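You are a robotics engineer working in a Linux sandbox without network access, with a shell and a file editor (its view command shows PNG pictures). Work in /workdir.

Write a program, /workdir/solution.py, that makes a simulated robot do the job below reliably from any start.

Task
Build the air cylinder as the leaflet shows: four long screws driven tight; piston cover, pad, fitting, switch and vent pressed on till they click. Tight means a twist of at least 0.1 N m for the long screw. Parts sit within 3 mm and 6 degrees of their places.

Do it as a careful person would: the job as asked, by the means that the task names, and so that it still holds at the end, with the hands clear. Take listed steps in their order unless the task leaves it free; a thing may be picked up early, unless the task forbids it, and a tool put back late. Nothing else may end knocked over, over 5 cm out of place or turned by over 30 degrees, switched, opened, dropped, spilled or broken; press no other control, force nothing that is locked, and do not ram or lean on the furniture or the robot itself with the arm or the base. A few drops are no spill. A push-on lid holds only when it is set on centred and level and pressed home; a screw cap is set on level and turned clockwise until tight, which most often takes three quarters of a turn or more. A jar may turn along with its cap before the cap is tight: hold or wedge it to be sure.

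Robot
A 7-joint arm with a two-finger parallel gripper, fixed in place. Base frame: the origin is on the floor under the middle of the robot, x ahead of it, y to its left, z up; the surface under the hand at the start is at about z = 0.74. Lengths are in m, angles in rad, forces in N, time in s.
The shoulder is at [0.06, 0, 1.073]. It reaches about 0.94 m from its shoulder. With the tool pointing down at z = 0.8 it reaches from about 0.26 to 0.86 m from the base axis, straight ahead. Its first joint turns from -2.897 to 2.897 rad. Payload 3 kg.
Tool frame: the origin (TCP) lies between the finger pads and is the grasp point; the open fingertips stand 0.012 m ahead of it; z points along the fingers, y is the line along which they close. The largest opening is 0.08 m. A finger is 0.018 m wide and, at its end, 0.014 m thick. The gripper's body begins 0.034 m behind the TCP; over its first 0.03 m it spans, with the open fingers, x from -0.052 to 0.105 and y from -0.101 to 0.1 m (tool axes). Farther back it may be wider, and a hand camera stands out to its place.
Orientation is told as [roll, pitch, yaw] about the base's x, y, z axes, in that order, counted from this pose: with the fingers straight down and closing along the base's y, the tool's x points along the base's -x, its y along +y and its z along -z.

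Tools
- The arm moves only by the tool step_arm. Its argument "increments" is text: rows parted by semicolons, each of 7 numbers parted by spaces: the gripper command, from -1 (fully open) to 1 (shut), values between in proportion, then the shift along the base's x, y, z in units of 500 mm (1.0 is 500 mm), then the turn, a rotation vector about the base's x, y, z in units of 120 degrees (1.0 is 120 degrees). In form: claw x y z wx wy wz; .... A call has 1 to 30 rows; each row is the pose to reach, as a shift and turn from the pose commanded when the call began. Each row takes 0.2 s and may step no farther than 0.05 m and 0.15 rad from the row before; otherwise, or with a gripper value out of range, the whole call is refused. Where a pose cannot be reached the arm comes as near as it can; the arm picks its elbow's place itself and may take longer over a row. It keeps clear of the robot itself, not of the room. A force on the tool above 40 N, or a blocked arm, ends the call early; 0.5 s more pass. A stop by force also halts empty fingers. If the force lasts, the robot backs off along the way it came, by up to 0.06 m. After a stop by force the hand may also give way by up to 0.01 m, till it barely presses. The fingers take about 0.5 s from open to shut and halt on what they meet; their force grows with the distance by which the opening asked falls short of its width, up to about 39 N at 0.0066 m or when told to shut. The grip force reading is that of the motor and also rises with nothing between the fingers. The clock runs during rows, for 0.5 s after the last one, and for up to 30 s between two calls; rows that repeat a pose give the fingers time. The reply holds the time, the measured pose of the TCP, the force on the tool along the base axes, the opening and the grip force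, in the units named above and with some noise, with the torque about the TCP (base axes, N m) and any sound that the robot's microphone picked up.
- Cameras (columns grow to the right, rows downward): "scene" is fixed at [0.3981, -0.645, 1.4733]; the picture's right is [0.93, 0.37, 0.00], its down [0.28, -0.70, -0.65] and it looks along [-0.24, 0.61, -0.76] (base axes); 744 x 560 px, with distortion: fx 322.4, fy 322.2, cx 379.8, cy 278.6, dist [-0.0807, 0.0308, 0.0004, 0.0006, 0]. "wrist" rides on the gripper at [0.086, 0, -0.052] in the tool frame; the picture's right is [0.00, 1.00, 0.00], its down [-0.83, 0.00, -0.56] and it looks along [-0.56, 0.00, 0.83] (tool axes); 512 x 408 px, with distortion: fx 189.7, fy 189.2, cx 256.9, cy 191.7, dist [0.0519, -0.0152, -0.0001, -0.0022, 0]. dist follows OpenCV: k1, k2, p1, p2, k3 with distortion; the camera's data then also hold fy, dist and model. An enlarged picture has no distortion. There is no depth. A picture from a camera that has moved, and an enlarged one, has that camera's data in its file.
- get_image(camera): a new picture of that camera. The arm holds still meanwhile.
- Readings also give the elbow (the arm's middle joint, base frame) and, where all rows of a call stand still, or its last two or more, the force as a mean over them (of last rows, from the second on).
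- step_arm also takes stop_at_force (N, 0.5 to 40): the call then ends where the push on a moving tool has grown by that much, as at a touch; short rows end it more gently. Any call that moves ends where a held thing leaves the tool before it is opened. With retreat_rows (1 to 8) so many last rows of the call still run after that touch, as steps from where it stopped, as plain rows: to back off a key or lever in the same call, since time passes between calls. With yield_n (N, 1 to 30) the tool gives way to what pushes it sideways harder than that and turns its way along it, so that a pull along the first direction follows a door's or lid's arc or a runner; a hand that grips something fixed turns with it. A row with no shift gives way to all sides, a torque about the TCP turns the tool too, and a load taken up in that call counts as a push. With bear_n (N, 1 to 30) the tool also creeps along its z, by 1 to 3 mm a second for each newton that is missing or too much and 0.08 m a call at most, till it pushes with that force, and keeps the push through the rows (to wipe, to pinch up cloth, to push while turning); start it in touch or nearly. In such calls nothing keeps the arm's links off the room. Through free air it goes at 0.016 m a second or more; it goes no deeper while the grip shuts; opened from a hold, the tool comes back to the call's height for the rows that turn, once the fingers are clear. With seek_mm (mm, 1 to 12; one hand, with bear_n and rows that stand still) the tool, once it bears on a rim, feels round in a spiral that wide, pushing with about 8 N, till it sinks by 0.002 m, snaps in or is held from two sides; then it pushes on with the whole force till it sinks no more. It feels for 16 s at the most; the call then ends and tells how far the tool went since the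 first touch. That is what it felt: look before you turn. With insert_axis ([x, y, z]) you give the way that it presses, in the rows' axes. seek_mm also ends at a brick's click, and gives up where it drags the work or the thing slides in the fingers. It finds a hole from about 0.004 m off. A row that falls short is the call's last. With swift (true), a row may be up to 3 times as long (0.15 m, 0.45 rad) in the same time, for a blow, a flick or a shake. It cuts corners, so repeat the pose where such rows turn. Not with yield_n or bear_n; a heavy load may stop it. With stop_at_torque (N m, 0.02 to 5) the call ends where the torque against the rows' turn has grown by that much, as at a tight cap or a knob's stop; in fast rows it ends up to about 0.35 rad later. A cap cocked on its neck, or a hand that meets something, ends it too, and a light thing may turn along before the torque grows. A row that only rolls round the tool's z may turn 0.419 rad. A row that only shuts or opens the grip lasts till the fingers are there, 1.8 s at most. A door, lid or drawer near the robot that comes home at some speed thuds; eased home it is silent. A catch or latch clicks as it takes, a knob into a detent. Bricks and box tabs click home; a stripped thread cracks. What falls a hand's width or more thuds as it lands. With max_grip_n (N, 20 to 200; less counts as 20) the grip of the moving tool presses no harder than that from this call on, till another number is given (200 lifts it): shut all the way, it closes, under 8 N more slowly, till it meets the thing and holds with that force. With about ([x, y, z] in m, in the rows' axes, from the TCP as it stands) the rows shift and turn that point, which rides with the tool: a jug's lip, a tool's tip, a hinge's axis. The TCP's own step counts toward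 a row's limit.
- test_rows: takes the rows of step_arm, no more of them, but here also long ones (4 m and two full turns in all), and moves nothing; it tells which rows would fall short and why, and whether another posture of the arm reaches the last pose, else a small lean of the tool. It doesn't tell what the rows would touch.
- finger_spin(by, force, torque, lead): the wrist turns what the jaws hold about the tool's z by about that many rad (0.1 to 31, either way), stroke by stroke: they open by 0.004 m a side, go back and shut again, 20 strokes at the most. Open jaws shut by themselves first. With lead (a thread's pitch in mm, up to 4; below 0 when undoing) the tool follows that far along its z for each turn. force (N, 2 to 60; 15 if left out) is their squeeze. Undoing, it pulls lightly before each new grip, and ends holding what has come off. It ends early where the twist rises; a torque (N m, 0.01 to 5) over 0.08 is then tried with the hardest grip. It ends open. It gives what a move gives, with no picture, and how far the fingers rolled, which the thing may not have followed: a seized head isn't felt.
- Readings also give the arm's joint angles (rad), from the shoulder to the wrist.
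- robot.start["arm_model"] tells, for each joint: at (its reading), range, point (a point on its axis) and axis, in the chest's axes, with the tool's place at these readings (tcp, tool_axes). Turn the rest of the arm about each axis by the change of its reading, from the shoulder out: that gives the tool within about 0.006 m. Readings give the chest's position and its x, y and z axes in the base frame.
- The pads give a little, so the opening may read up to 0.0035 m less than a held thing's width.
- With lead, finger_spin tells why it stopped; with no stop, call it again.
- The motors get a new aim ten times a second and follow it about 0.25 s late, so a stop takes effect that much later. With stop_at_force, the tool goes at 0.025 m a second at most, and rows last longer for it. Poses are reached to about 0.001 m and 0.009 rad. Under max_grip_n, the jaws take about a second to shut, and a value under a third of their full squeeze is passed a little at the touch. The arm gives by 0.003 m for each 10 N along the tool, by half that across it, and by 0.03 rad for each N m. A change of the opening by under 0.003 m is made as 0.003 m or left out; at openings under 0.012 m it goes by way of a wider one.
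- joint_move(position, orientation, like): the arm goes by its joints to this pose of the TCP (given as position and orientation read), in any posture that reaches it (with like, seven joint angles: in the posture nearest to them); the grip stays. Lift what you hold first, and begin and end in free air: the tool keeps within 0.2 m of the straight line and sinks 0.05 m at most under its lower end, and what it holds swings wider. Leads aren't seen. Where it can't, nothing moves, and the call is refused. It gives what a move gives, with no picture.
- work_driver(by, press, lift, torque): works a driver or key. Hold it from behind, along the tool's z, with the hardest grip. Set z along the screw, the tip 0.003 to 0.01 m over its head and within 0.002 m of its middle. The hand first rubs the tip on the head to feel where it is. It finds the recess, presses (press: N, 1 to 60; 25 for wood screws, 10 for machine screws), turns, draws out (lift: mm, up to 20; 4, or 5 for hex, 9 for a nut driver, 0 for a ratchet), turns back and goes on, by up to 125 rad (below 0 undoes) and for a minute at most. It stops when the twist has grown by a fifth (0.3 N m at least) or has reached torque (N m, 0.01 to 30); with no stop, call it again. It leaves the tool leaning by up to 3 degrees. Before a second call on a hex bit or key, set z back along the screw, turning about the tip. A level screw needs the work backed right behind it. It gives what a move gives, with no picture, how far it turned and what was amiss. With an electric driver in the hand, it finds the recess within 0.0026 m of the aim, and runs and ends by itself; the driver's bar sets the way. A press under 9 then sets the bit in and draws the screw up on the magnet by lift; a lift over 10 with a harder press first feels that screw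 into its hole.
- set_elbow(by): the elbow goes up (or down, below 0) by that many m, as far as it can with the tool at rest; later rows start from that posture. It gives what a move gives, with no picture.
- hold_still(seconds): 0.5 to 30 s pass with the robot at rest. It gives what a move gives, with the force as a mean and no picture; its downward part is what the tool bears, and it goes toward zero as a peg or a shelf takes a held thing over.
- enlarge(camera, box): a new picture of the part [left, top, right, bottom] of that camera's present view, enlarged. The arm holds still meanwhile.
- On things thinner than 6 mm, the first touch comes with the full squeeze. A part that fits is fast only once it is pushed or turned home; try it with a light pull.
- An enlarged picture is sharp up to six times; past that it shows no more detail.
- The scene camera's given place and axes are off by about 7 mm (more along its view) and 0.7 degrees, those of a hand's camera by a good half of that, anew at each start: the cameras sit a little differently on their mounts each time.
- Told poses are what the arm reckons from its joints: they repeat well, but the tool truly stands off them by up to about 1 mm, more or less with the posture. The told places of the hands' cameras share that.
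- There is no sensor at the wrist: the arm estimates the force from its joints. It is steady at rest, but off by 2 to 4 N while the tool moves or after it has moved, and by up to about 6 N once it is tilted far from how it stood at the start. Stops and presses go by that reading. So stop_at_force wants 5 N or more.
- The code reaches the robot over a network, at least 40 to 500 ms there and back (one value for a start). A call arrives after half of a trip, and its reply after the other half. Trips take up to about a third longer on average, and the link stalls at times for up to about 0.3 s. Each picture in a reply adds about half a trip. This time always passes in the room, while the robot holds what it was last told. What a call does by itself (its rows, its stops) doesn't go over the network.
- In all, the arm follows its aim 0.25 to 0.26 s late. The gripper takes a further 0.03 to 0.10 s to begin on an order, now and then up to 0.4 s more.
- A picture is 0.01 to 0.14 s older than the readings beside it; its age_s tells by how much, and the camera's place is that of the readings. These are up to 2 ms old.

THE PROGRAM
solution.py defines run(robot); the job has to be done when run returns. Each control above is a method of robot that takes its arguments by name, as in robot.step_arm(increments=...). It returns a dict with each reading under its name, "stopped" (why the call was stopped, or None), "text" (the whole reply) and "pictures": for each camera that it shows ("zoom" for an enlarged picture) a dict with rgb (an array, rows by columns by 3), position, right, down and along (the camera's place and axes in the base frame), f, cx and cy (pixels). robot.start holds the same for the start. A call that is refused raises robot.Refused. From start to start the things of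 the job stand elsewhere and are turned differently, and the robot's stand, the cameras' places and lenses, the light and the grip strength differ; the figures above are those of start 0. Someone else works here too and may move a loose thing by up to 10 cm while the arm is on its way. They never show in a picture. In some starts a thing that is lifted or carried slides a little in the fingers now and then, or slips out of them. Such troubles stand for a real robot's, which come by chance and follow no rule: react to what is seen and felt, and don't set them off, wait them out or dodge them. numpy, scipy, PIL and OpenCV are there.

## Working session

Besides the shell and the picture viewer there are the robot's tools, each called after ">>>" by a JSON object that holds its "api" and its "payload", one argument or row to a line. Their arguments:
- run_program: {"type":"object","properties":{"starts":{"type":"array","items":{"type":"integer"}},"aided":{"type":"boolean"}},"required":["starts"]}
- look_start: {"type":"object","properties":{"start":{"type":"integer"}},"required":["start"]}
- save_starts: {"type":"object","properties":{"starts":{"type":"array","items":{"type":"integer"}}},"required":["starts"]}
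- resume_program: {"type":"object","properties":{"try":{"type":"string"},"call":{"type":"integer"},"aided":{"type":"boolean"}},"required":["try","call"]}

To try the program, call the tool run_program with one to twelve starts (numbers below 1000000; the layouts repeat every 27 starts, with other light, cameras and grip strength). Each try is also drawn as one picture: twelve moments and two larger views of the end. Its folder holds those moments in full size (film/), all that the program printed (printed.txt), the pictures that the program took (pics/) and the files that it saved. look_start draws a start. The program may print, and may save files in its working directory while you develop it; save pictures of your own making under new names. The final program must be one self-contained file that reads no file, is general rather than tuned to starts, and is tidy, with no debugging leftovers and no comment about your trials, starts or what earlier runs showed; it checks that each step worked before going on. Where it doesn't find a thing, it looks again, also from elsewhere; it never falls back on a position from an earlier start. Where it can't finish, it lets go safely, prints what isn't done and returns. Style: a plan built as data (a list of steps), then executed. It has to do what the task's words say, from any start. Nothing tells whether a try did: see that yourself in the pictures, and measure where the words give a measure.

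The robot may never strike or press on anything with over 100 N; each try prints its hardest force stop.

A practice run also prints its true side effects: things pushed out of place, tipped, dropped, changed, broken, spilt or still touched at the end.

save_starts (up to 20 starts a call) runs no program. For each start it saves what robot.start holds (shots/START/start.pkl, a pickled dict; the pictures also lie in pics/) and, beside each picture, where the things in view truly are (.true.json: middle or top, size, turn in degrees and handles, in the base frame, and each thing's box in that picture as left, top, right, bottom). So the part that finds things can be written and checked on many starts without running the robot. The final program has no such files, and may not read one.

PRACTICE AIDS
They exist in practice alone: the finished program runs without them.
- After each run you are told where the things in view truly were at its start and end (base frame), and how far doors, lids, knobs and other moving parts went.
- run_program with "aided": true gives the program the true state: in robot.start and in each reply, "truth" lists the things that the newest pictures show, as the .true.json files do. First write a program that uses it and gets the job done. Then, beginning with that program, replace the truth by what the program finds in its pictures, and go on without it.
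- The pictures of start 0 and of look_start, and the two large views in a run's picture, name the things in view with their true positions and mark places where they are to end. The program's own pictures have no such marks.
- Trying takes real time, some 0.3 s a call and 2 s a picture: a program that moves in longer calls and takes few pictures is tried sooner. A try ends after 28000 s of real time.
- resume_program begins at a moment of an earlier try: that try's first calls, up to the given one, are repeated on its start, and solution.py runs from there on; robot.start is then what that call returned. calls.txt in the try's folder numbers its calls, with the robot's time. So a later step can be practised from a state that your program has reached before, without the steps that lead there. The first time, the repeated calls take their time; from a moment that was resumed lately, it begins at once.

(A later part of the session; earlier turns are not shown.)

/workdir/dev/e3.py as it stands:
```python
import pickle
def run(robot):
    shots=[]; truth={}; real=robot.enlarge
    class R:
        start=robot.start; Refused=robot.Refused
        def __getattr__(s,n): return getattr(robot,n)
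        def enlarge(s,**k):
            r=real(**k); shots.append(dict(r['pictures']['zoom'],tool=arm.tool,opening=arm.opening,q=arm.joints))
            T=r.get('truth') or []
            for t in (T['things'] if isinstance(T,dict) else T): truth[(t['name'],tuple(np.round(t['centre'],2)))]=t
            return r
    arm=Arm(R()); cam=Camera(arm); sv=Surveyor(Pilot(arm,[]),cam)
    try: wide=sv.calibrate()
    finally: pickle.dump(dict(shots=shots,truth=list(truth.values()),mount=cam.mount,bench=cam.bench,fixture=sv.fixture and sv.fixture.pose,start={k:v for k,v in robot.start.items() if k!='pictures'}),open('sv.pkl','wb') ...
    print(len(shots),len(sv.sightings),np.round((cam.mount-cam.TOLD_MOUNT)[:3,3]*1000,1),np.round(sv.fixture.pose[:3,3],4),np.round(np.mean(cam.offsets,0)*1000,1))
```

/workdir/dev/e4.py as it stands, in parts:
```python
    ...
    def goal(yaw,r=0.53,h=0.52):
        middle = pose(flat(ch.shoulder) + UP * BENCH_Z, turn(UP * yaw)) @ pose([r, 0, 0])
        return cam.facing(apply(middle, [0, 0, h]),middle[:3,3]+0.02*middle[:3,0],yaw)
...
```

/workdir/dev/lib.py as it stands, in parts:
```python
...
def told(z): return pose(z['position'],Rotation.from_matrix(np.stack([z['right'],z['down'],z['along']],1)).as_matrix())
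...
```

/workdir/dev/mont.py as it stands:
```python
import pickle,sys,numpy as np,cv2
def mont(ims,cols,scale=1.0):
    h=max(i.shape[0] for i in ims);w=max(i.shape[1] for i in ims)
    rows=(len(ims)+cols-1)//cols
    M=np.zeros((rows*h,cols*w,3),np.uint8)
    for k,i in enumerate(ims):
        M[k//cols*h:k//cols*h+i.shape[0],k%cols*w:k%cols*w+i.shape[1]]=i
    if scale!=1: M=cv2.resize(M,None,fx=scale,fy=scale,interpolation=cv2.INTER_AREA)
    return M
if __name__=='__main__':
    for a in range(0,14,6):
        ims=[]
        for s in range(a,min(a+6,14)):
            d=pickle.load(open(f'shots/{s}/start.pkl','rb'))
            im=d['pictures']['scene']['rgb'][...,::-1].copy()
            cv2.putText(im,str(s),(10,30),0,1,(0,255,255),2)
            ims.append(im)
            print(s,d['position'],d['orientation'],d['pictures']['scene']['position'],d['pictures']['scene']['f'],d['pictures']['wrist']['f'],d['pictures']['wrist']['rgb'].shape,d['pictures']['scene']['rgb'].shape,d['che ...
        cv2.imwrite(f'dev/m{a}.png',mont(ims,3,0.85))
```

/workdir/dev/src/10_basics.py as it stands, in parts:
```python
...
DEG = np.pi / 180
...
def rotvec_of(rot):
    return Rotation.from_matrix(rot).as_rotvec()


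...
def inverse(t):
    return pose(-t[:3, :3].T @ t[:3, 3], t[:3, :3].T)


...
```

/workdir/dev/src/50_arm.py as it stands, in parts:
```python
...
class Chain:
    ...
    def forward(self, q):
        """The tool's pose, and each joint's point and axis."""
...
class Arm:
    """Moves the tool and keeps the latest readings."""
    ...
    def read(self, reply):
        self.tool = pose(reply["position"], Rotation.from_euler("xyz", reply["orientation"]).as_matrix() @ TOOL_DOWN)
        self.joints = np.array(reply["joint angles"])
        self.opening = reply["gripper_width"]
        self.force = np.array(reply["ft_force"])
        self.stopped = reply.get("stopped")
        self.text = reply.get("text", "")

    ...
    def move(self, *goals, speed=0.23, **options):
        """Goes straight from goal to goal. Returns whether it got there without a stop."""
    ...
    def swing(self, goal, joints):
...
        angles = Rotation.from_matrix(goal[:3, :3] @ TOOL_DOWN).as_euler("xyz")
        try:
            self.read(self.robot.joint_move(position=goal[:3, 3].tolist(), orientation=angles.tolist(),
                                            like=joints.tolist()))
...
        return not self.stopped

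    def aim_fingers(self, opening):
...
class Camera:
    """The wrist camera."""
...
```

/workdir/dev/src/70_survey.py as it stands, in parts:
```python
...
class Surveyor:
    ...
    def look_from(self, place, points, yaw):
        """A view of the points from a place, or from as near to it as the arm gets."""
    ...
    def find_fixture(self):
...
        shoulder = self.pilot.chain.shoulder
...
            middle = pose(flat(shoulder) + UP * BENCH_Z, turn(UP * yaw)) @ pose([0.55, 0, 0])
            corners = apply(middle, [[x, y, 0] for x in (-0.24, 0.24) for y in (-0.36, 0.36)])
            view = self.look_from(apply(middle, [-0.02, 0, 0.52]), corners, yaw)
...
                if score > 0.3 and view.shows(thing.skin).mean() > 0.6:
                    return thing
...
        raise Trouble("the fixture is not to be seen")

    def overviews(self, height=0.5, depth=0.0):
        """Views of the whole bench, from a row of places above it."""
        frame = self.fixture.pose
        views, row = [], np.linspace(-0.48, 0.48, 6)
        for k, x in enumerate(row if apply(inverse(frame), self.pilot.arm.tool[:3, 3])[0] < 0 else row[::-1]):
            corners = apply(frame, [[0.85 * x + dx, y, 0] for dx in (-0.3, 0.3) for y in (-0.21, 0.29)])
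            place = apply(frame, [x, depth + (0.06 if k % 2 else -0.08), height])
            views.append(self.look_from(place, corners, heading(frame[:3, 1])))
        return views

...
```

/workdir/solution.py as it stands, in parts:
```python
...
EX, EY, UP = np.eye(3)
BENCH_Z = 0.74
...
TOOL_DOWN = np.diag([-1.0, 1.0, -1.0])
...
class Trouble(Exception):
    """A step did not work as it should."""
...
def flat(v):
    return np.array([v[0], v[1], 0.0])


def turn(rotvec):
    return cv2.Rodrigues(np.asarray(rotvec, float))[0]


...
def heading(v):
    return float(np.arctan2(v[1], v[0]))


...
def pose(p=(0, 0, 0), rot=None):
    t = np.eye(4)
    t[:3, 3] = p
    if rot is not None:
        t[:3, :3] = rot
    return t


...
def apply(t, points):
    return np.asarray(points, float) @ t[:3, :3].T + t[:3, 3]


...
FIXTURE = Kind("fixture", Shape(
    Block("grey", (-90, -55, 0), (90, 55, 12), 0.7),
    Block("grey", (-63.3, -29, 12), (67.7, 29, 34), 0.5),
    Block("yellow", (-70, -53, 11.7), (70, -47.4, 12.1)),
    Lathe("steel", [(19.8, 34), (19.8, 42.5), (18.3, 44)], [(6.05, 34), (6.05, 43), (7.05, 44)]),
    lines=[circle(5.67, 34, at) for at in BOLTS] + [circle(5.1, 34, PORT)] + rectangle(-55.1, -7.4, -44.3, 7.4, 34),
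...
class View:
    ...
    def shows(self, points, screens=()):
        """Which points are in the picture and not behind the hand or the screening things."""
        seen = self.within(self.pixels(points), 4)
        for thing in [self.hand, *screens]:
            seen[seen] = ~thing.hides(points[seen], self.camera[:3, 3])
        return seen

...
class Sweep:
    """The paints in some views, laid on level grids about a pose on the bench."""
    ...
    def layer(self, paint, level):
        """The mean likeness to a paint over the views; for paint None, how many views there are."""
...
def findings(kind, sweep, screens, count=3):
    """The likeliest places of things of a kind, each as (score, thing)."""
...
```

>>> {"api": "run_program", "payload": {
  "starts": [1]
}}

```text
start 1: the program ran to its end; ended at 18 s after 10 calls; force stops 1, the hardest at 40 N; side effects: ram seat is still touched; picture: runs/016_start1/film.png
truly, at the start (base frame, m): piston rod middle [0.098, 0.759, 0.818], turned 143.0 degrees; piston seal middle [0.236, 0.459, 0.744], turned -65.0 degrees; magnet ring middle [0.436, 0.679, 0.744], turned -134.0 degrees; piston seal middle [-0.005, 0.74, 0.744], turned -111.0 degrees; return spring middle [0.159, 0.681, 0.76], turned 139.0 degrees; bumper ring middle [0.084, 0.669, 0.744], turned 0.0 degrees; barrel gasket middle [0.226, 0.575, 0.758], turned -71.0 degrees; cylinder barrel middle [0.553, 0.519, 0.79], turned -112.0 degrees; front cap middle [0.318, 0.407, 0.752], turned -35.0 degrees; rod bush middle [0.645, 0.203, 0.751], turned 38.0 degrees; wiper ring middle [0.366, 0.279, 0.744], turned -173.0 degrees; piston cover middle [0.151, 0.615, 0.744], turned 62.0 degrees; stopper pad middle [0.548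, 0.225, 0.751], turned 2.0 degrees; air fitting middle [0.455, 0.591, 0.748], turned 136.0 degrees; vent filter middle [0.324, 0.594, 0.748], turned 127.0 degrees; piston switch middle [0.274, 0.709, 0.775], turned -75.0 degrees
truly, at the end (base frame, m): piston rod middle [0.098, 0.759, 0.818], turned 143.0 degrees; piston seal middle [0.236, 0.459, 0.744], turned -65.0 degrees; magnet ring middle [0.436, 0.679, 0.744], turned -134.0 degrees; piston seal middle [-0.005, 0.74, 0.744], turned -111.0 degrees; return spring middle [0.159, 0.681, 0.76], turned 139.0 degrees; bumper ring middle [0.084, 0.669, 0.744], turned 0.0 degrees; barrel gasket middle [0.226, 0.575, 0.758], turned -71.0 degrees; cylinder barrel middle [0.553, 0.519, 0.79], turned -112.0 degrees; front cap middle [0.318, 0.407, 0.752], turned -35.0 degrees; rod bush middle [0.645, 0.203, 0.751], turned 38.0 degrees; wiper ring middle [0.366, 0.279, 0.744], turned -173.0 degrees; piston cover middle [0.151, 0.615, 0.744], turned 62.0 degrees; stopper pad middle [0.548, 0.225, 0.751], turned 2.0 degrees; air fitting middle [0.455, 0.591, 0.748], turned 136.0 degrees; vent filter middle [0.324, 0.594, 0.748], turned 127.0 degrees; piston switch middle [0.274, 0.709, 0.775], turned -75.0 degrees
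[0.3977 0.4987 1.4717]
first ok [ 1.59  0.36  0.2   1.25 -0.06  1.84  0.04] None [-0. -0.  0.]
[ 1.97  0.4   0.5   1.24 -0.16  1.86  0.1 ]
second refused it found no way there; nothing moved
second q1 only refused it found no way there; nothing moved
second nolike ok [ 1.66  0.53  0.99  1.23 -0.37  1.9   0.24] None [-0.001 -0.001  0.   ]
back ok [ 1.61  0.37  0.17  1.24 -0.05  1.85  0.03] None [0. 0. 0.]
part 0.2 ok [ 1.8   0.36  0.18  1.24 -0.05  1.85  0.04] None [ 0.001 -0.     0.   ]
part 0.4 ok [ 2.01  0.37  0.17  1.24 -0.05  1.85  0.03] None [ 0.001 -0.    -0.   ]
back ok [ 1.62  0.37  0.17  1.24 -0.05  1.85  0.04] None [-0.001  0.     0.   ]
over bench ok [ 0.9   0.36  0.    1.24 -0.    1.85  0.  ] None [-0.001  0.001  0.   ]
[]
into bench ok [ 0.82  0.52 -0.03  2.28 -0.02  0.35  0.  ] the force on the tool passed its limit at 40 N (the readings are from after the stop); the commanded pose is now the measured one [0.028 0.038 0.043]
clock: 18.1
position: [0.4276, 0.3677, 0.7634]
orientation: [-0.023, 0.009, 0.81]
ft_force: [-3.3, 0.0, 3.4]
moment: [-0.18, -0.4, -0.11]
gripper_width: 0.0799
grip_force: 0.1
joint angles: [0.817, 0.522, -0.028, 2.283, -0.024, 0.346, 0.005]
elbow: [0.218, 0.1651, 1.306]
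chest position: [-0.0002, -0.0004, 1.073]
chest axes: [[1.0, 0.0, 0.0002], [0.0, 1.0, 0.0001], [-0.0002, -0.0001, 1.0]]
stops so far: 1, the hardest at 40 N
stopped: the force on the tool passed its limit at 40 N (the readings are from after the stop); the commanded pose is now the measured one
```

```bash
cd /workdir; python3 - <<'E'
import re
p='dev/src/50_arm.py'; s=open(p).read()
s=s.replace('''        """Goes to a pose by the joints."""
        angles = Rotation.from_matrix(goal[:3, :3] @ TOOL_DOWN).as_euler("xyz")
        self.read(self.robot.joint_move(position=goal[:3, 3].tolist(), orientation=angles.tolist(),
                                        like=joints.tolist()))
        return not self.stopped
''','''        """Goes to a pose by the joints or, if the robot refuses that, by rows along the same way."""
        angles = Rotation.from_matrix(goal[:3, :3] @ TOOL_DOWN).as_euler("xyz")
        try:
            self.read(self.robot.joint_move(position=goal[:3, 3].tolist(), orientation=angles.tolist(),
                                            like=joints.tolist()))
        except self.robot.Refused:
            self.move(*[self.chain.forward(q)[0] for q in np.linspace(self.joints, joints, 6)[1:]])
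        return not self.stopped
''')
open(p,'w').write(s)
p='dev/src/70_survey.py'; s=open(p).read()
a=s.index('        shoulder = self.pilot.chain.shoulder\n        ahead'); b=s.index('    def overviews')
s=s[:a]+'''        """Looks down from above, and goes on toward the side where more of the bench shows."""
        shoulder = self.pilot.chain.shoulder
        yaw = heading(self.pilot.arm.tool[:3, 3] - shoulder)
        for stride in (0.6, 0.5, 0.4, 0.35, 0.3, 0.25):
            middle = pose(flat(shoulder) + UP * BENCH_Z, turn(UP * yaw)) @ pose([0.55, 0, 0])
            corners = apply(middle, [[x, y, 0] for x in (-0.24, 0.24) for y in (-0.36, 0.36)])
            view = self.look_from(apply(middle, [-0.02, 0, 0.52]), corners, yaw)
            sweep = Sweep([view], middle, (0.42, 0.5))
            for score, thing in findings(FIXTURE, sweep, [])[:1]:
                if score > 0.3 and view.shows(thing.skin).mean() > 0.6:
                    return thing
            right, left = np.array_split(sweep.layer("bench", 0), 2)
            yaw += stride if left.sum() > right.sum() else -stride
        raise Trouble("the fixture is not to be seen")

'''+s[b:]
open(p,'w').write(s)
E
cat dev/src/*.py dev/e3.py > solution.py
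```

```text
(no output)
```

>>> {"api": "run_program", "payload": {
  "starts": [1,13,14,22,24,26,17,20],
  "aided": true
}}

```text
start 1: the program ran to its end; ended at 29 s after 22 calls; force stops 0; side effects: none; picture: runs/017_start1/film.png
truly, at the start (base frame, m): piston rod middle [0.098, 0.759, 0.818], turned 143.0 degrees; piston seal middle [0.236, 0.459, 0.744], turned -65.0 degrees; magnet ring middle [0.436, 0.679, 0.744], turned -134.0 degrees; piston seal middle [-0.005, 0.74, 0.744], turned -111.0 degrees; return spring middle [0.159, 0.681, 0.76], turned 139.0 degrees; bumper ring middle [0.084, 0.669, 0.744], turned 0.0 degrees; barrel gasket middle [0.226, 0.575, 0.758], turned -71.0 degrees; cylinder barrel middle [0.553, 0.519, 0.79], turned -112.0 degrees; front cap middle [0.318, 0.407, 0.752], turned -35.0 degrees; rod bush middle [0.645, 0.203, 0.751], turned 38.0 degrees; wiper ring middle [0.366, 0.279, 0.744], turned -173.0 degrees; piston cover middle [0.151, 0.615, 0.744], turned 62.0 degrees; stopper pad middle [0.548, 0.225, 0.751], turned 2.0 degrees; air fitting middle [0.455, 0.591, 0.748], turned 136.0 degrees; vent filter middle [0.324, 0.594, 0.748], turned 127.0 degrees; piston switch middle [0.274, 0.709, 0.775], turned -75.0 degrees
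truly, at the end (base frame, m): piston rod middle [0.098, 0.759, 0.818], turned 143.0 degrees; piston seal middle [0.236, 0.459, 0.744], turned -65.0 degrees; magnet ring middle [0.436, 0.679, 0.744], turned -134.0 degrees; piston seal middle [-0.005, 0.74, 0.744], turned -111.0 degrees; return spring middle [0.159, 0.681, 0.76], turned 139.0 degrees; bumper ring middle [0.084, 0.669, 0.744], turned 0.0 degrees; barrel gasket middle [0.226, 0.575, 0.758], turned -71.0 degrees; cylinder barrel middle [0.553, 0.519, 0.79], turned -112.0 degrees; front cap middle [0.318, 0.407, 0.752], turned -35.0 degrees; rod bush middle [0.645, 0.203, 0.751], turned 38.0 degrees; wiper ring middle [0.366, 0.279, 0.744], turned -173.0 degrees; piston cover middle [0.151, 0.615, 0.744], turned 62.0 degrees; stopper pad middle [0.548, 0.225, 0.751], turned 2.0 degrees; air fitting middle [0.455, 0.591, 0.748], turned 136.0 degrees; vent filter middle [0.324, 0.594, 0.748], turned 127.0 degrees; piston switch middle [0.274, 0.709, 0.775], turned -75.0 degrees
11 7 [-1.2  3.   4.7] [0.4001 0.4989 0.7404] [ 0.5 -0.7 -0. ]

start 13: the program ran to its end; ended at 30 s after 22 calls; force stops 0; side effects: none; picture: runs/017_start13/film.png
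truly, at the start (base frame, m): piston rod middle [0.293, 0.468, 0.818], turned 32.0 degrees; piston seal middle [0.537, 0.091, 0.744], turned 116.0 degrees; magnet ring middle [0.207, 0.54, 0.744], turned 31.0 degrees; piston seal middle [0.385, 0.362, 0.744], turned 58.0 degrees; return spring middle [0.219, 0.468, 0.76], turned -128.0 degrees; bumper ring middle [0.254, 0.377, 0.744], turned 121.0 degrees; barrel gasket middle [0.395, 0.246, 0.758], turned -55.0 degrees; cylinder barrel middle [0.67, 0.311, 0.79], turned -172.0 degrees; front cap middle [0.477, 0.171, 0.752], turned -130.0 degrees; rod bush middle [0.774, 0.151, 0.751], turned -40.0 degrees; wiper ring middle [0.84, -0.138, 0.744], turned 92.0 degrees; piston cover middle [0.363, 0.65, 0.744], turned -148.0 degrees; stopper pad middle [0.867, -0.214, 0.751], turned 110.0 degrees; air fitting middle [0.32, 0.594, 0.748], turned -167.0 degrees; vent filter middle [0.344, 0.448, 0.748], turned -139.0 degrees; piston switch middle [0.489, 0.425, 0.775], turned -58.0 degrees
truly, at the end (base frame, m): piston rod middle [0.293, 0.468, 0.818], turned 32.0 degrees; piston seal middle [0.537, 0.091, 0.744], turned 116.0 degrees; magnet ring middle [0.207, 0.54, 0.744], turned 31.0 degrees; piston seal middle [0.385, 0.362, 0.744], turned 58.0 degrees; return spring middle [0.219, 0.468, 0.76], turned -128.0 degrees; bumper ring middle [0.254, 0.377, 0.744], turned 121.0 degrees; barrel gasket middle [0.395, 0.246, 0.758], turned -55.0 degrees; cylinder barrel middle [0.67, 0.311, 0.79], turned -172.0 degrees; front cap middle [0.477, 0.171, 0.752], turned -130.0 degrees; rod bush middle [0.774, 0.151, 0.751], turned -40.0 degrees; wiper ring middle [0.84, -0.138, 0.744], turned 92.0 degrees; piston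 cover middle [0.363, 0.65, 0.744], turned -148.0 degrees; stopper pad middle [0.867, -0.214, 0.751], turned 110.0 degrees; air fitting middle [0.32, 0.594, 0.748], turned -167.0 degrees; vent filter middle [0.344, 0.448, 0.748], turned -139.0 degrees; piston switch middle [0.489, 0.425, 0.775], turned -58.0 degrees
11 7 [-2.9 -2.7  0.9] [0.5761 0.2495 0.7402] [ 0.1  1.2 -0.1]

start 14: the program ran to its end; ended at 24 s after 20 calls; force stops 0; side effects: none; picture: runs/017_start14/film.png
truly, at the start (base frame, m): piston rod middle [0.203, 0.438, 0.826], turned 27.0 degrees; piston seal middle [0.463, 0.239, 0.744], turned 120.0 degrees; magnet ring middle [0.399, 0.206, 0.744], turned -163.0 degrees; piston seal middle [0.524, 0.49, 0.744], turned -46.0 degrees; return spring middle [0.469, 0.567, 0.76], turned -111.0 degrees; bumper ring middle [0.407, 0.403, 0.744], turned 55.0 degrees; barrel gasket middle [0.306, 0.362, 0.758], turned -45.0 degrees; cylinder barrel middle [0.568, 0.433, 0.79], turned 25.0 degrees; front cap middle [0.6, 0.232, 0.756], turned -104.0 degrees; rod bush middle [0.807, -0.041, 0.751], turned 119.0 degrees; wiper ring middle [0.664, 0.346, 0.744], turned -120.0 degrees; piston cover middle [0.215, 0.437, 0.744], turned -128.0 degrees; stopper pad middle [0.794, -0.11, 0.751], turned -160.0 degrees; air fitting middle [0.385, 0.32, 0.748], turned 32.0 degrees; vent filter middle [0.358, 0.239, 0.748], turned -95.0 degrees; piston switch middle [0.356, 0.496, 0.775], turned -34.0 degrees
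truly, at the end (base frame, m): piston rod middle [0.203, 0.438, 0.826], turned 27.0 degrees; piston seal middle [0.463, 0.239, 0.744], turned 120.0 degrees; magnet ring middle [0.399, 0.206, 0.744], turned -163.0 degrees; piston seal middle [0.524, 0.49, 0.744], turned -46.0 degrees; return spring middle [0.469, 0.567, 0.76], turned -111.0 degrees; bumper ring middle [0.407, 0.403, 0.744], turned 55.0 degrees; barrel gasket middle [0.306, 0.362, 0.758], turned -45.0 degrees; cylinder barrel middle [0.568, 0.433, 0.79], turned 25.0 degrees; front cap middle [0.6, 0.232, 0.756], turned -104.0 degrees; rod bush middle [0.807, -0.041, 0.751], turned 119.0 degrees; wiper ring middle [0.664, 0.346, 0.744], turned -120.0 degrees; piston cover middle [0.215, 0.437, 0.744], turned -128.0 degrees; stopper pad middle [0.794, -0.11, 0.751], turned -160.0 degrees; air fitting middle [0.385, 0.32, 0.748], turned 32.0 degrees; vent filter middle [0.358, 0.239, 0.748], turned -95.0 degrees; piston switch middle [0.356, 0.496, 0.775], turned -34.0 degrees
10 7 [ 4.6  0.3 -2.1] [0.5065 0.3226 0.7398] [-0.2 -0.8 -0.1]

start 22: the program ran to its end; ended at 27 s after 20 calls; force stops 0; side effects: none; picture: runs/017_start22/film.png
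truly, at the start (base frame, m): piston rod middle [0.472, 0.421, 0.753], turned 52.0 degrees; piston seal middle [0.522, 0.072, 0.744], turned -66.0 degrees; magnet ring middle [0.638, 0.408, 0.744], turned 121.0 degrees; piston seal middle [0.144, 0.534, 0.744], turned 127.0 degrees; return spring middle [0.242, 0.518, 0.76], turned -37.0 degrees; bumper ring middle [0.515, 0.164, 0.744], turned 20.0 degrees; barrel gasket middle [0.445, 0.218, 0.758], turned -32.0 degrees; cylinder barrel middle [0.701, 0.33, 0.79], turned 115.0 degrees; front cap middle [0.585, 0.118, 0.753], turned 123.0 degrees; rod bush middle [0.725, 0.171, 0.751], turned -159.0 degrees; wiper ring middle [0.647, -0.03, 0.744], turned 56.0 degrees; piston cover middle [0.396, 0.643, 0.744], turned -66.0 degrees; stopper pad middle [0.932, -0.115, 0.751], turned -152.0 degrees; air fitting middle [0.164, 0.561, 0.748], turned 93.0 degrees; vent filter middle [0.618, 0.371, 0.748], turned -127.0 degrees; piston switch middle [0.419, 0.379, 0.775], turned -57.0 degrees
truly, at the end (base frame, m): piston rod middle [0.472, 0.421, 0.753], turned 52.0 degrees; piston seal middle [0.522, 0.072, 0.744], turned -66.0 degrees; magnet ring middle [0.638, 0.408, 0.744], turned 121.0 degrees; piston seal middle [0.144, 0.534, 0.744], turned 127.0 degrees; return spring middle [0.242, 0.518, 0.76], turned -37.0 degrees; bumper ring middle [0.515, 0.164, 0.744], turned 20.0 degrees; barrel gasket middle [0.445, 0.218, 0.758], turned -32.0 degrees; cylinder barrel middle [0.701, 0.33, 0.79], turned 115.0 degrees; front cap middle [0.585, 0.118, 0.753], turned 123.0 degrees; rod bush middle [0.725, 0.171, 0.751], turned -159.0 degrees; wiper ring middle [0.647, -0.03, 0.744], turned 56.0 degrees; piston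 cover middle [0.396, 0.643, 0.744], turned -66.0 degrees; stopper pad middle [0.932, -0.115, 0.751], turned -152.0 degrees; air fitting middle [0.164, 0.561, 0.748], turned 93.0 degrees; vent filter middle [0.618, 0.371, 0.748], turned -127.0 degrees; piston switch middle [0.419, 0.379, 0.775], turned -57.0 degrees
10 7 [-2.2 -2.8  1.4] [0.5761 0.2492 0.7404] [ 0.5  0.9 -0.2]

start 24: the program ran to its end; ended at 30 s after 22 calls; force stops 0; side effects: none; picture: runs/017_start24/film.png
truly, at the start (base frame, m): piston rod middle [0.112, 0.529, 0.818], turned 97.0 degrees; piston seal middle [0.139, 0.602, 0.744], turned 85.0 degrees; magnet ring middle [-0.002, 0.667, 0.744], turned -158.0 degrees; piston seal middle [0.534, 0.492, 0.744], turned 134.0 degrees; return spring middle [0.294, 0.814, 0.76], turned 16.0 degrees; bumper ring middle [0.381, 0.573, 0.744], turned -60.0 degrees; barrel gasket middle [0.244, 0.429, 0.758], turned -44.0 degrees; cylinder barrel middle [0.519, 0.122, 0.79], turned 15.0 degrees; front cap middle [0.59, 0.356, 0.752], turned -35.0 degrees; rod bush middle [0.39, 0.271, 0.751], turned -16.0 degrees; wiper ring middle [0.736, 0.097, 0.744], turned -73.0 degrees; piston cover middle [0.222, 0.558, 0.744], turned -11.0 degrees; stopper pad middle [0.742, 0.02, 0.751], turned 39.0 degrees; air fitting middle [0.118, 0.74, 0.748], turned -90.0 degrees; vent filter middle [0.312, 0.325, 0.748], turned 157.0 degrees; piston switch middle [0.281, 0.621, 0.775], turned -43.0 degrees
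truly, at the end (base frame, m): piston rod middle [0.112, 0.529, 0.818], turned 97.0 degrees; piston seal middle [0.139, 0.602, 0.744], turned 85.0 degrees; magnet ring middle [-0.002, 0.667, 0.744], turned -158.0 degrees; piston seal middle [0.534, 0.492, 0.744], turned 134.0 degrees; return spring middle [0.294, 0.814, 0.76], turned 16.0 degrees; bumper ring middle [0.381, 0.573, 0.744], turned -60.0 degrees; barrel gasket middle [0.244, 0.429, 0.758], turned -44.0 degrees; cylinder barrel middle [0.519, 0.122, 0.79], turned 15.0 degrees; front cap middle [0.59, 0.356, 0.752], turned -35.0 degrees; rod bush middle [0.39, 0.271, 0.751], turned -16.0 degrees; wiper ring middle [0.736, 0.097, 0.744], turned -73.0 degrees; piston cover middle [0.222, 0.558, 0.744], turned -11.0 degrees; stopper pad middle [0.742, 0.02, 0.751], turned 39.0 degrees; air fitting middle [0.118, 0.74, 0.748], turned -90.0 degrees; vent filter middle [0.312, 0.325, 0.748], turned 157.0 degrees; piston switch middle [0.281, 0.621, 0.775], turned -43.0 degrees
11 7 [-1.2  1.3 -0.3] [0.3991 0.4269 0.7401] [0.3 1.  0. ]

start 26: the program ran to its end; ended at 36 s after 26 calls; force stops 0; side effects: none; picture: runs/017_start26/film.png
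truly, at the start (base frame, m): piston rod middle [0.202, 0.729, 0.753], turned -17.0 degrees; piston seal middle [0.104, 0.456, 0.744], turned 7.0 degrees; magnet ring middle [-0.313, 0.487, 0.744], turned -63.0 degrees; piston seal middle [0.003, 0.732, 0.744], turned -13.0 degrees; return spring middle [0.048, 0.612, 0.76], turned -113.0 degrees; bumper ring middle [-0.317, 0.658, 0.744], turned 62.0 degrees; barrel gasket middle [0.019, 0.495, 0.758], turned 13.0 degrees; cylinder barrel middle [0.156, 0.747, 0.79], turned -163.0 degrees; front cap middle [0.236, 0.492, 0.755], turned -2.0 degrees; rod bush middle [0.373, 0.617, 0.751], turned 173.0 degrees; wiper ring middle [0.413, 0.432, 0.744], turned -158.0 degrees; piston cover middle [-0.113, 0.47, 0.744], turned -88.0 degrees; stopper pad middle [0.548, 0.479, 0.751], turned -145.0 degrees; air fitting middle [-0.203, 0.518, 0.748], turned 1.0 degrees; vent filter middle [-0.236, 0.609, 0.748], turned -10.0 degrees; piston switch middle [-0.025, 0.64, 0.775], turned 0.0 degrees
truly, at the end (base frame, m): piston rod middle [0.202, 0.729, 0.753], turned -17.0 degrees; piston seal middle [0.104, 0.456, 0.744], turned 7.0 degrees; magnet ring middle [-0.313, 0.487, 0.744], turned -63.0 degrees; piston seal middle [0.003, 0.732, 0.744], turned -13.0 degrees; return spring middle [0.048, 0.612, 0.76], turned -113.0 degrees; bumper ring middle [-0.317, 0.658, 0.744], turned 62.0 degrees; barrel gasket middle [0.019, 0.495, 0.758], turned 13.0 degrees; cylinder barrel middle [0.156, 0.747, 0.79], turned -163.0 degrees; front cap middle [0.236, 0.492, 0.755], turned -2.0 degrees; rod bush middle [0.373, 0.617, 0.751], turned 173.0 degrees; wiper ring middle [0.413, 0.432, 0.744], turned -158.0 degrees; piston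 cover middle [-0.113, 0.47, 0.744], turned -88.0 degrees; stopper pad middle [0.548, 0.479, 0.751], turned -145.0 degrees; air fitting middle [-0.203, 0.518, 0.748], turned 1.0 degrees; vent filter middle [-0.236, 0.609, 0.748], turned -10.0 degrees; piston switch middle [-0.025, 0.64, 0.775], turned 0.0 degrees
13 7 [  9.   -1.6 -10.1] [0.1799 0.5844 0.739 ] [ 0.6 -2.2  3.8]

start 17: the program ran to its end; ended at 32 s after 20 calls; force stops 0; side effects: none; picture: runs/017_start17/film.png
truly, at the start (base frame, m): piston rod middle [0.523, 0.578, 0.818], turned 152.0 degrees; piston seal middle [0.666, 0.405, 0.744], turned 73.0 degrees; magnet ring middle [0.395, 0.456, 0.744], turned -155.0 degrees; piston seal middle [0.251, 0.687, 0.744], turned -116.0 degrees; return spring middle [0.512, 0.657, 0.76], turned 63.0 degrees; bumper ring middle [0.342, 0.522, 0.744], turned -110.0 degrees; barrel gasket middle [0.348, 0.382, 0.758], turned -34.0 degrees; cylinder barrel middle [0.593, 0.49, 0.79], turned 53.0 degrees; front cap middle [0.681, 0.231, 0.752], turned 48.0 degrees; rod bush middle [0.504, 0.258, 0.751], turned -39.0 degrees; wiper ring middle [0.721, 0.29, 0.744], turned -172.0 degrees; piston cover middle [0.422, 0.335, 0.744], turned -18.0 degrees; stopper pad middle [0.855, -0.07, 0.751], turned -69.0 degrees; air fitting middle [0.274, 0.448, 0.748], turned 17.0 degrees; vent filter middle [0.672, 0.324, 0.748], turned -43.0 degrees; piston switch middle [0.467, 0.525, 0.775], turned -44.0 degrees
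truly, at the end (base frame, m): piston rod middle [0.523, 0.578, 0.818], turned 152.0 degrees; piston seal middle [0.666, 0.405, 0.744], turned 73.0 degrees; magnet ring middle [0.395, 0.456, 0.744], turned -155.0 degrees; piston seal middle [0.251, 0.687, 0.744], turned -116.0 degrees; return spring middle [0.512, 0.657, 0.76], turned 63.0 degrees; bumper ring middle [0.342, 0.522, 0.744], turned -110.0 degrees; barrel gasket middle [0.348, 0.382, 0.758], turned -34.0 degrees; cylinder barrel middle [0.593, 0.49, 0.79], turned 53.0 degrees; front cap middle [0.681, 0.231, 0.752], turned 48.0 degrees; rod bush middle [0.504, 0.258, 0.751], turned -39.0 degrees; wiper ring middle [0.721, 0.29, 0.744], turned -172.0 degrees; piston cover middle [0.422, 0.335, 0.744], turned -18.0 degrees; stopper pad middle [0.855, -0.07, 0.751], turned -69.0 degrees; air fitting middle [0.274, 0.448, 0.748], turned 17.0 degrees; vent filter middle [0.672, 0.324, 0.748], turned -43.0 degrees; piston switch middle [0.467, 0.525, 0.775], turned -44.0 degrees
10 7 [ 0.8 -3.1  0.3] [0.5774 0.3214 0.7399] [-0.7 -0.6 -0.2]

start 20: the program ran to its end; ended at 24 s after 20 calls; force stops 0; side effects: none; picture: runs/017_start20/film.png
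truly, at the start (base frame, m): piston rod middle [0.043, 0.673, 0.818], turned 12.0 degrees; piston seal middle [-0.245, 0.393, 0.744], turned 123.0 degrees; magnet ring middle [-0.021, 0.653, 0.744], turned -88.0 degrees; piston seal middle [-0.108, 0.727, 0.744], turned -62.0 degrees; return spring middle [0.069, 0.571, 0.76], turned 3.0 degrees; bumper ring middle [-0.049, 0.424, 0.744], turned -36.0 degrees; barrel gasket middle [0.093, 0.409, 0.758], turned -4.0 degrees; cylinder barrel middle [0.15, 0.655, 0.79], turned -3.0 degrees; front cap middle [0.228, 0.409, 0.752], turned -104.0 degrees; rod bush middle [0.387, 0.577, 0.751], turned -104.0 degrees; wiper ring middle [0.336, 0.446, 0.744], turned -11.0 degrees; piston cover middle [-0.119, 0.418, 0.744], turned -152.0 degrees; stopper pad middle [0.7, 0.4, 0.751], turned -105.0 degrees; air fitting middle [-0.26, 0.508, 0.748], turned -26.0 degrees; vent filter middle [0.116, 0.561, 0.748], turned 65.0 degrees; piston switch middle [-0.003, 0.547, 0.775], turned 1.0 degrees
truly, at the end (base frame, m): piston rod middle [0.043, 0.673, 0.818], turned 12.0 degrees; piston seal middle [-0.245, 0.393, 0.744], turned 123.0 degrees; magnet ring middle [-0.021, 0.653, 0.744], turned -88.0 degrees; piston seal middle [-0.108, 0.727, 0.744], turned -62.0 degrees; return spring middle [0.069, 0.571, 0.76], turned 3.0 degrees; bumper ring middle [-0.049, 0.424, 0.744], turned -36.0 degrees; barrel gasket middle [0.093, 0.409, 0.758], turned -4.0 degrees; cylinder barrel middle [0.15, 0.655, 0.79], turned -3.0 degrees; front cap middle [0.228, 0.409, 0.752], turned -104.0 degrees; rod bush middle [0.387, 0.577, 0.751], turned -104.0 degrees; wiper ring middle [0.336, 0.446, 0.744], turned -11.0 degrees; piston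 cover middle [-0.119, 0.418, 0.744], turned -152.0 degrees; stopper pad middle [0.7, 0.4, 0.751], turned -105.0 degrees; air fitting middle [-0.26, 0.508, 0.748], turned -26.0 degrees; vent filter middle [0.116, 0.561, 0.748], turned 65.0 degrees; piston switch middle [-0.003, 0.547, 0.775], turned 1.0 degrees
10 7 [-2.5  0.5  4.9] [0.23   0.5358 0.7394] [ 0.2 -0.7 -0.2]
```

```bash
cd /workdir; cat > dev/t.py <<'E'
from lib import *
for s in range(30):
    st=pickle.load(open(f'shots/{s}/start.pkl','rb'))
    class R: start=st
    arm=Arm(R()); w=st['pictures']['wrist']
    m=inverse(arm.tool)@told(w)
    print(s,np.round(m[:3,3]*1000,1),np.round(rotvec_of(m[:3,:3]@Camera.TOLD_MOUNT[:3,:3].T)/DEG,2),round(w['f']),w['rgb'].shape[:2],end=' | ' if s%2==0 else '\n')
d=pickle.load(open('runs/017_start26/sv.pkl','rb'))
for z in d['shots']:
    m=inverse(z['tool'])@told(z); print(np.round(m[:3,3]*1000,1),np.round(rotvec_of(m[:3,:3]@Camera.TOLD_MOUNT[:3,:3].T)/DEG,2),z.get('age_s'))
E
python3 dev/t.py; cat runs/017_start26/calls.txt | tr '\n' ';'
```

```text
0 [ 86.4  -1.2 -52. ] [-0.08 -0.07 -0.15] 190 (408, 512) | 1 [ 86.8   0.8 -52.1] [-0.03 -0.11  0.  ] 190 (408, 512)
2 [ 86.1  -0.6 -52. ] [-0.07 -0.04  0.02] 190 (408, 512) | 3 [ 86.7  -1.  -51.7] [-0.02  0.03 -0.06] 190 (408, 512)
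4 [ 86.1  -1.  -52. ] [ 0.04 -0.04 -0.08] 190 (408, 512) | 5 [ 86.8  -1.  -52.1] [-0.05  0.03  0.03] 190 (408, 512)
6 [ 85.8  -1.  -52.1] [-0.06 -0.14  0.06] 190 (408, 512) | 7 [ 86.7  -0.7 -52. ] [0.1  0.02 0.05] 190 (408, 512)
8 [ 86.5  -0.8 -52.2] [-0.03  0.03 -0.  ] 190 (408, 512) | 9 [ 87.   -1.  -52.3] [-0.03 -0.11  0.07] 190 (408, 512)
10 [ 85.9   0.  -52.2] [-0.01 -0.08 -0.04] 190 (408, 512) | 11 [ 85.5  -0.6 -52.2] [-0.08 -0.06 -0.03] 190 (408, 512)
12 [ 86.8  -0.6 -51.7] [ 0.09 -0.11 -0.04] 190 (408, 512) | 13 [ 86.9  -0.9 -52. ] [ 0.05 -0.16 -0.04] 190 (408, 512)
14 [ 86.3   0.8 -51.9] [-0.03  0.    0.06] 190 (408, 512) | 15 [ 87.4   0.1 -51.8] [-0.02  0.   -0.01] 190 (408, 512)
16 [ 86.7   0.5 -52.2] [ 0.11 -0.04 -0.04] 190 (408, 512) | 17 [ 85.9   0.3 -52. ] [ 0.01 -0.06 -0.01] 190 (408, 512)
18 [ 86.3   1.  -51.8] [-0.04 -0.1  -0.06] 190 (408, 512) | 19 [ 85.5  -0.7 -52.1] [ 0.06 -0.1  -0.03] 190 (408, 512)
20 [ 86.5   0.8 -52. ] [ 0.01 -0.07  0.02] 190 (408, 512) | 21 [ 87.1  -0.7 -51.8] [-0.04 -0.11  0.06] 190 (408, 512)
22 [ 87.   -0.6 -52.3] [ 0.1  -0.07 -0.03] 190 (408, 512) | 23 [ 85.5  -0.6 -52. ] [-0.03 -0.12 -0.01] 190 (408, 512)
24 [ 86.4  -1.1 -52. ] [-0.03 -0.    0.01] 190 (408, 512) | 25 [ 86.    0.9 -51.9] [-0.03 -0.09 -0.01] 190 (408, 512)
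26 [ 85.    0.7 -48.6] [ 0.07 -0.03  0.03] 190 (408, 512) | 27 [ 87.5  -0.4 -51.9] [ 0.07 -0.06 -0.05] 190 (408, 512)
28 [ 87.3  -0.7 -51.9] [ 0.13 -0.06 -0.01] 190 (408, 512) | 29 [ 87.   -0.4 -51.9] [ 0.04 -0.01  0.02] 190 (408, 512)
[ 82.9   0.2 -48.7] [-0.08  0.03  0.12] 0.038
[ 83.2   1.7 -49. ] [ 0.19  0.01 -0.15] 0.037
[ 83.7  -0.5 -48.4] [-0.25  0.02  0.11] 0.045
[ 83.2   1.5 -49.1] [ 0.18  0.04 -0.14] 0.023
[ 83.4  -0.5 -49. ] [-0.07 -0.07  0.05] 0.053
[ 83.4   0.9 -48.7] [ 0.11  0.07 -0.11] 0.024
[ 84.2   0.3 -48. ] [ 0.04 -0.13 -0.08] 0.044
[ 83.3   0.2 -48.3] [0.01 0.07 0.06] 0.032
[ 83.3   0.5 -48.8] [-0.29  0.09  0.12] 0.041
[ 83.2   0.4 -48.3] [-0.11  0.08  0.06] 0.023
[ 83.3   0.6 -49.1] [-0.18  0.08  0.  ] 0.037
[ 83.5   0.8 -48.9] [-0.08  0.04  0.04] 0.03
[ 83.7   0.5 -49.2] [-0.26  0.1  -0.07] 0.039
1 3.4 s joint_move;2 3.7 s enlarge;3 6.1 s joint_move;4 6.4 s enlarge;5 8.5 s joint_move;6 8.8 s enlarge;7 11.0 s joint_move;8 11.3 s enlarge;9 14.6 s joint_move;10 14.9 s enlarge;11 17.8 s joint_move;12 18.1 s enlarge;13 20.7 s joint_move;14 21.0 s enlarge;15 24.6 s joint_move;16 24.9 s enlarge;17 26.6 s joint_move;18 26.9 s enlarge;19 28.5 s joint_move;20 28.8 s enlarge;21 30.7 s joint_move;22 31.0 s enlarge;23 33.7 s joint_move;24 34.0 s enlarge;25 35.6 s joint_move;26 35.9 s enlarge;
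```

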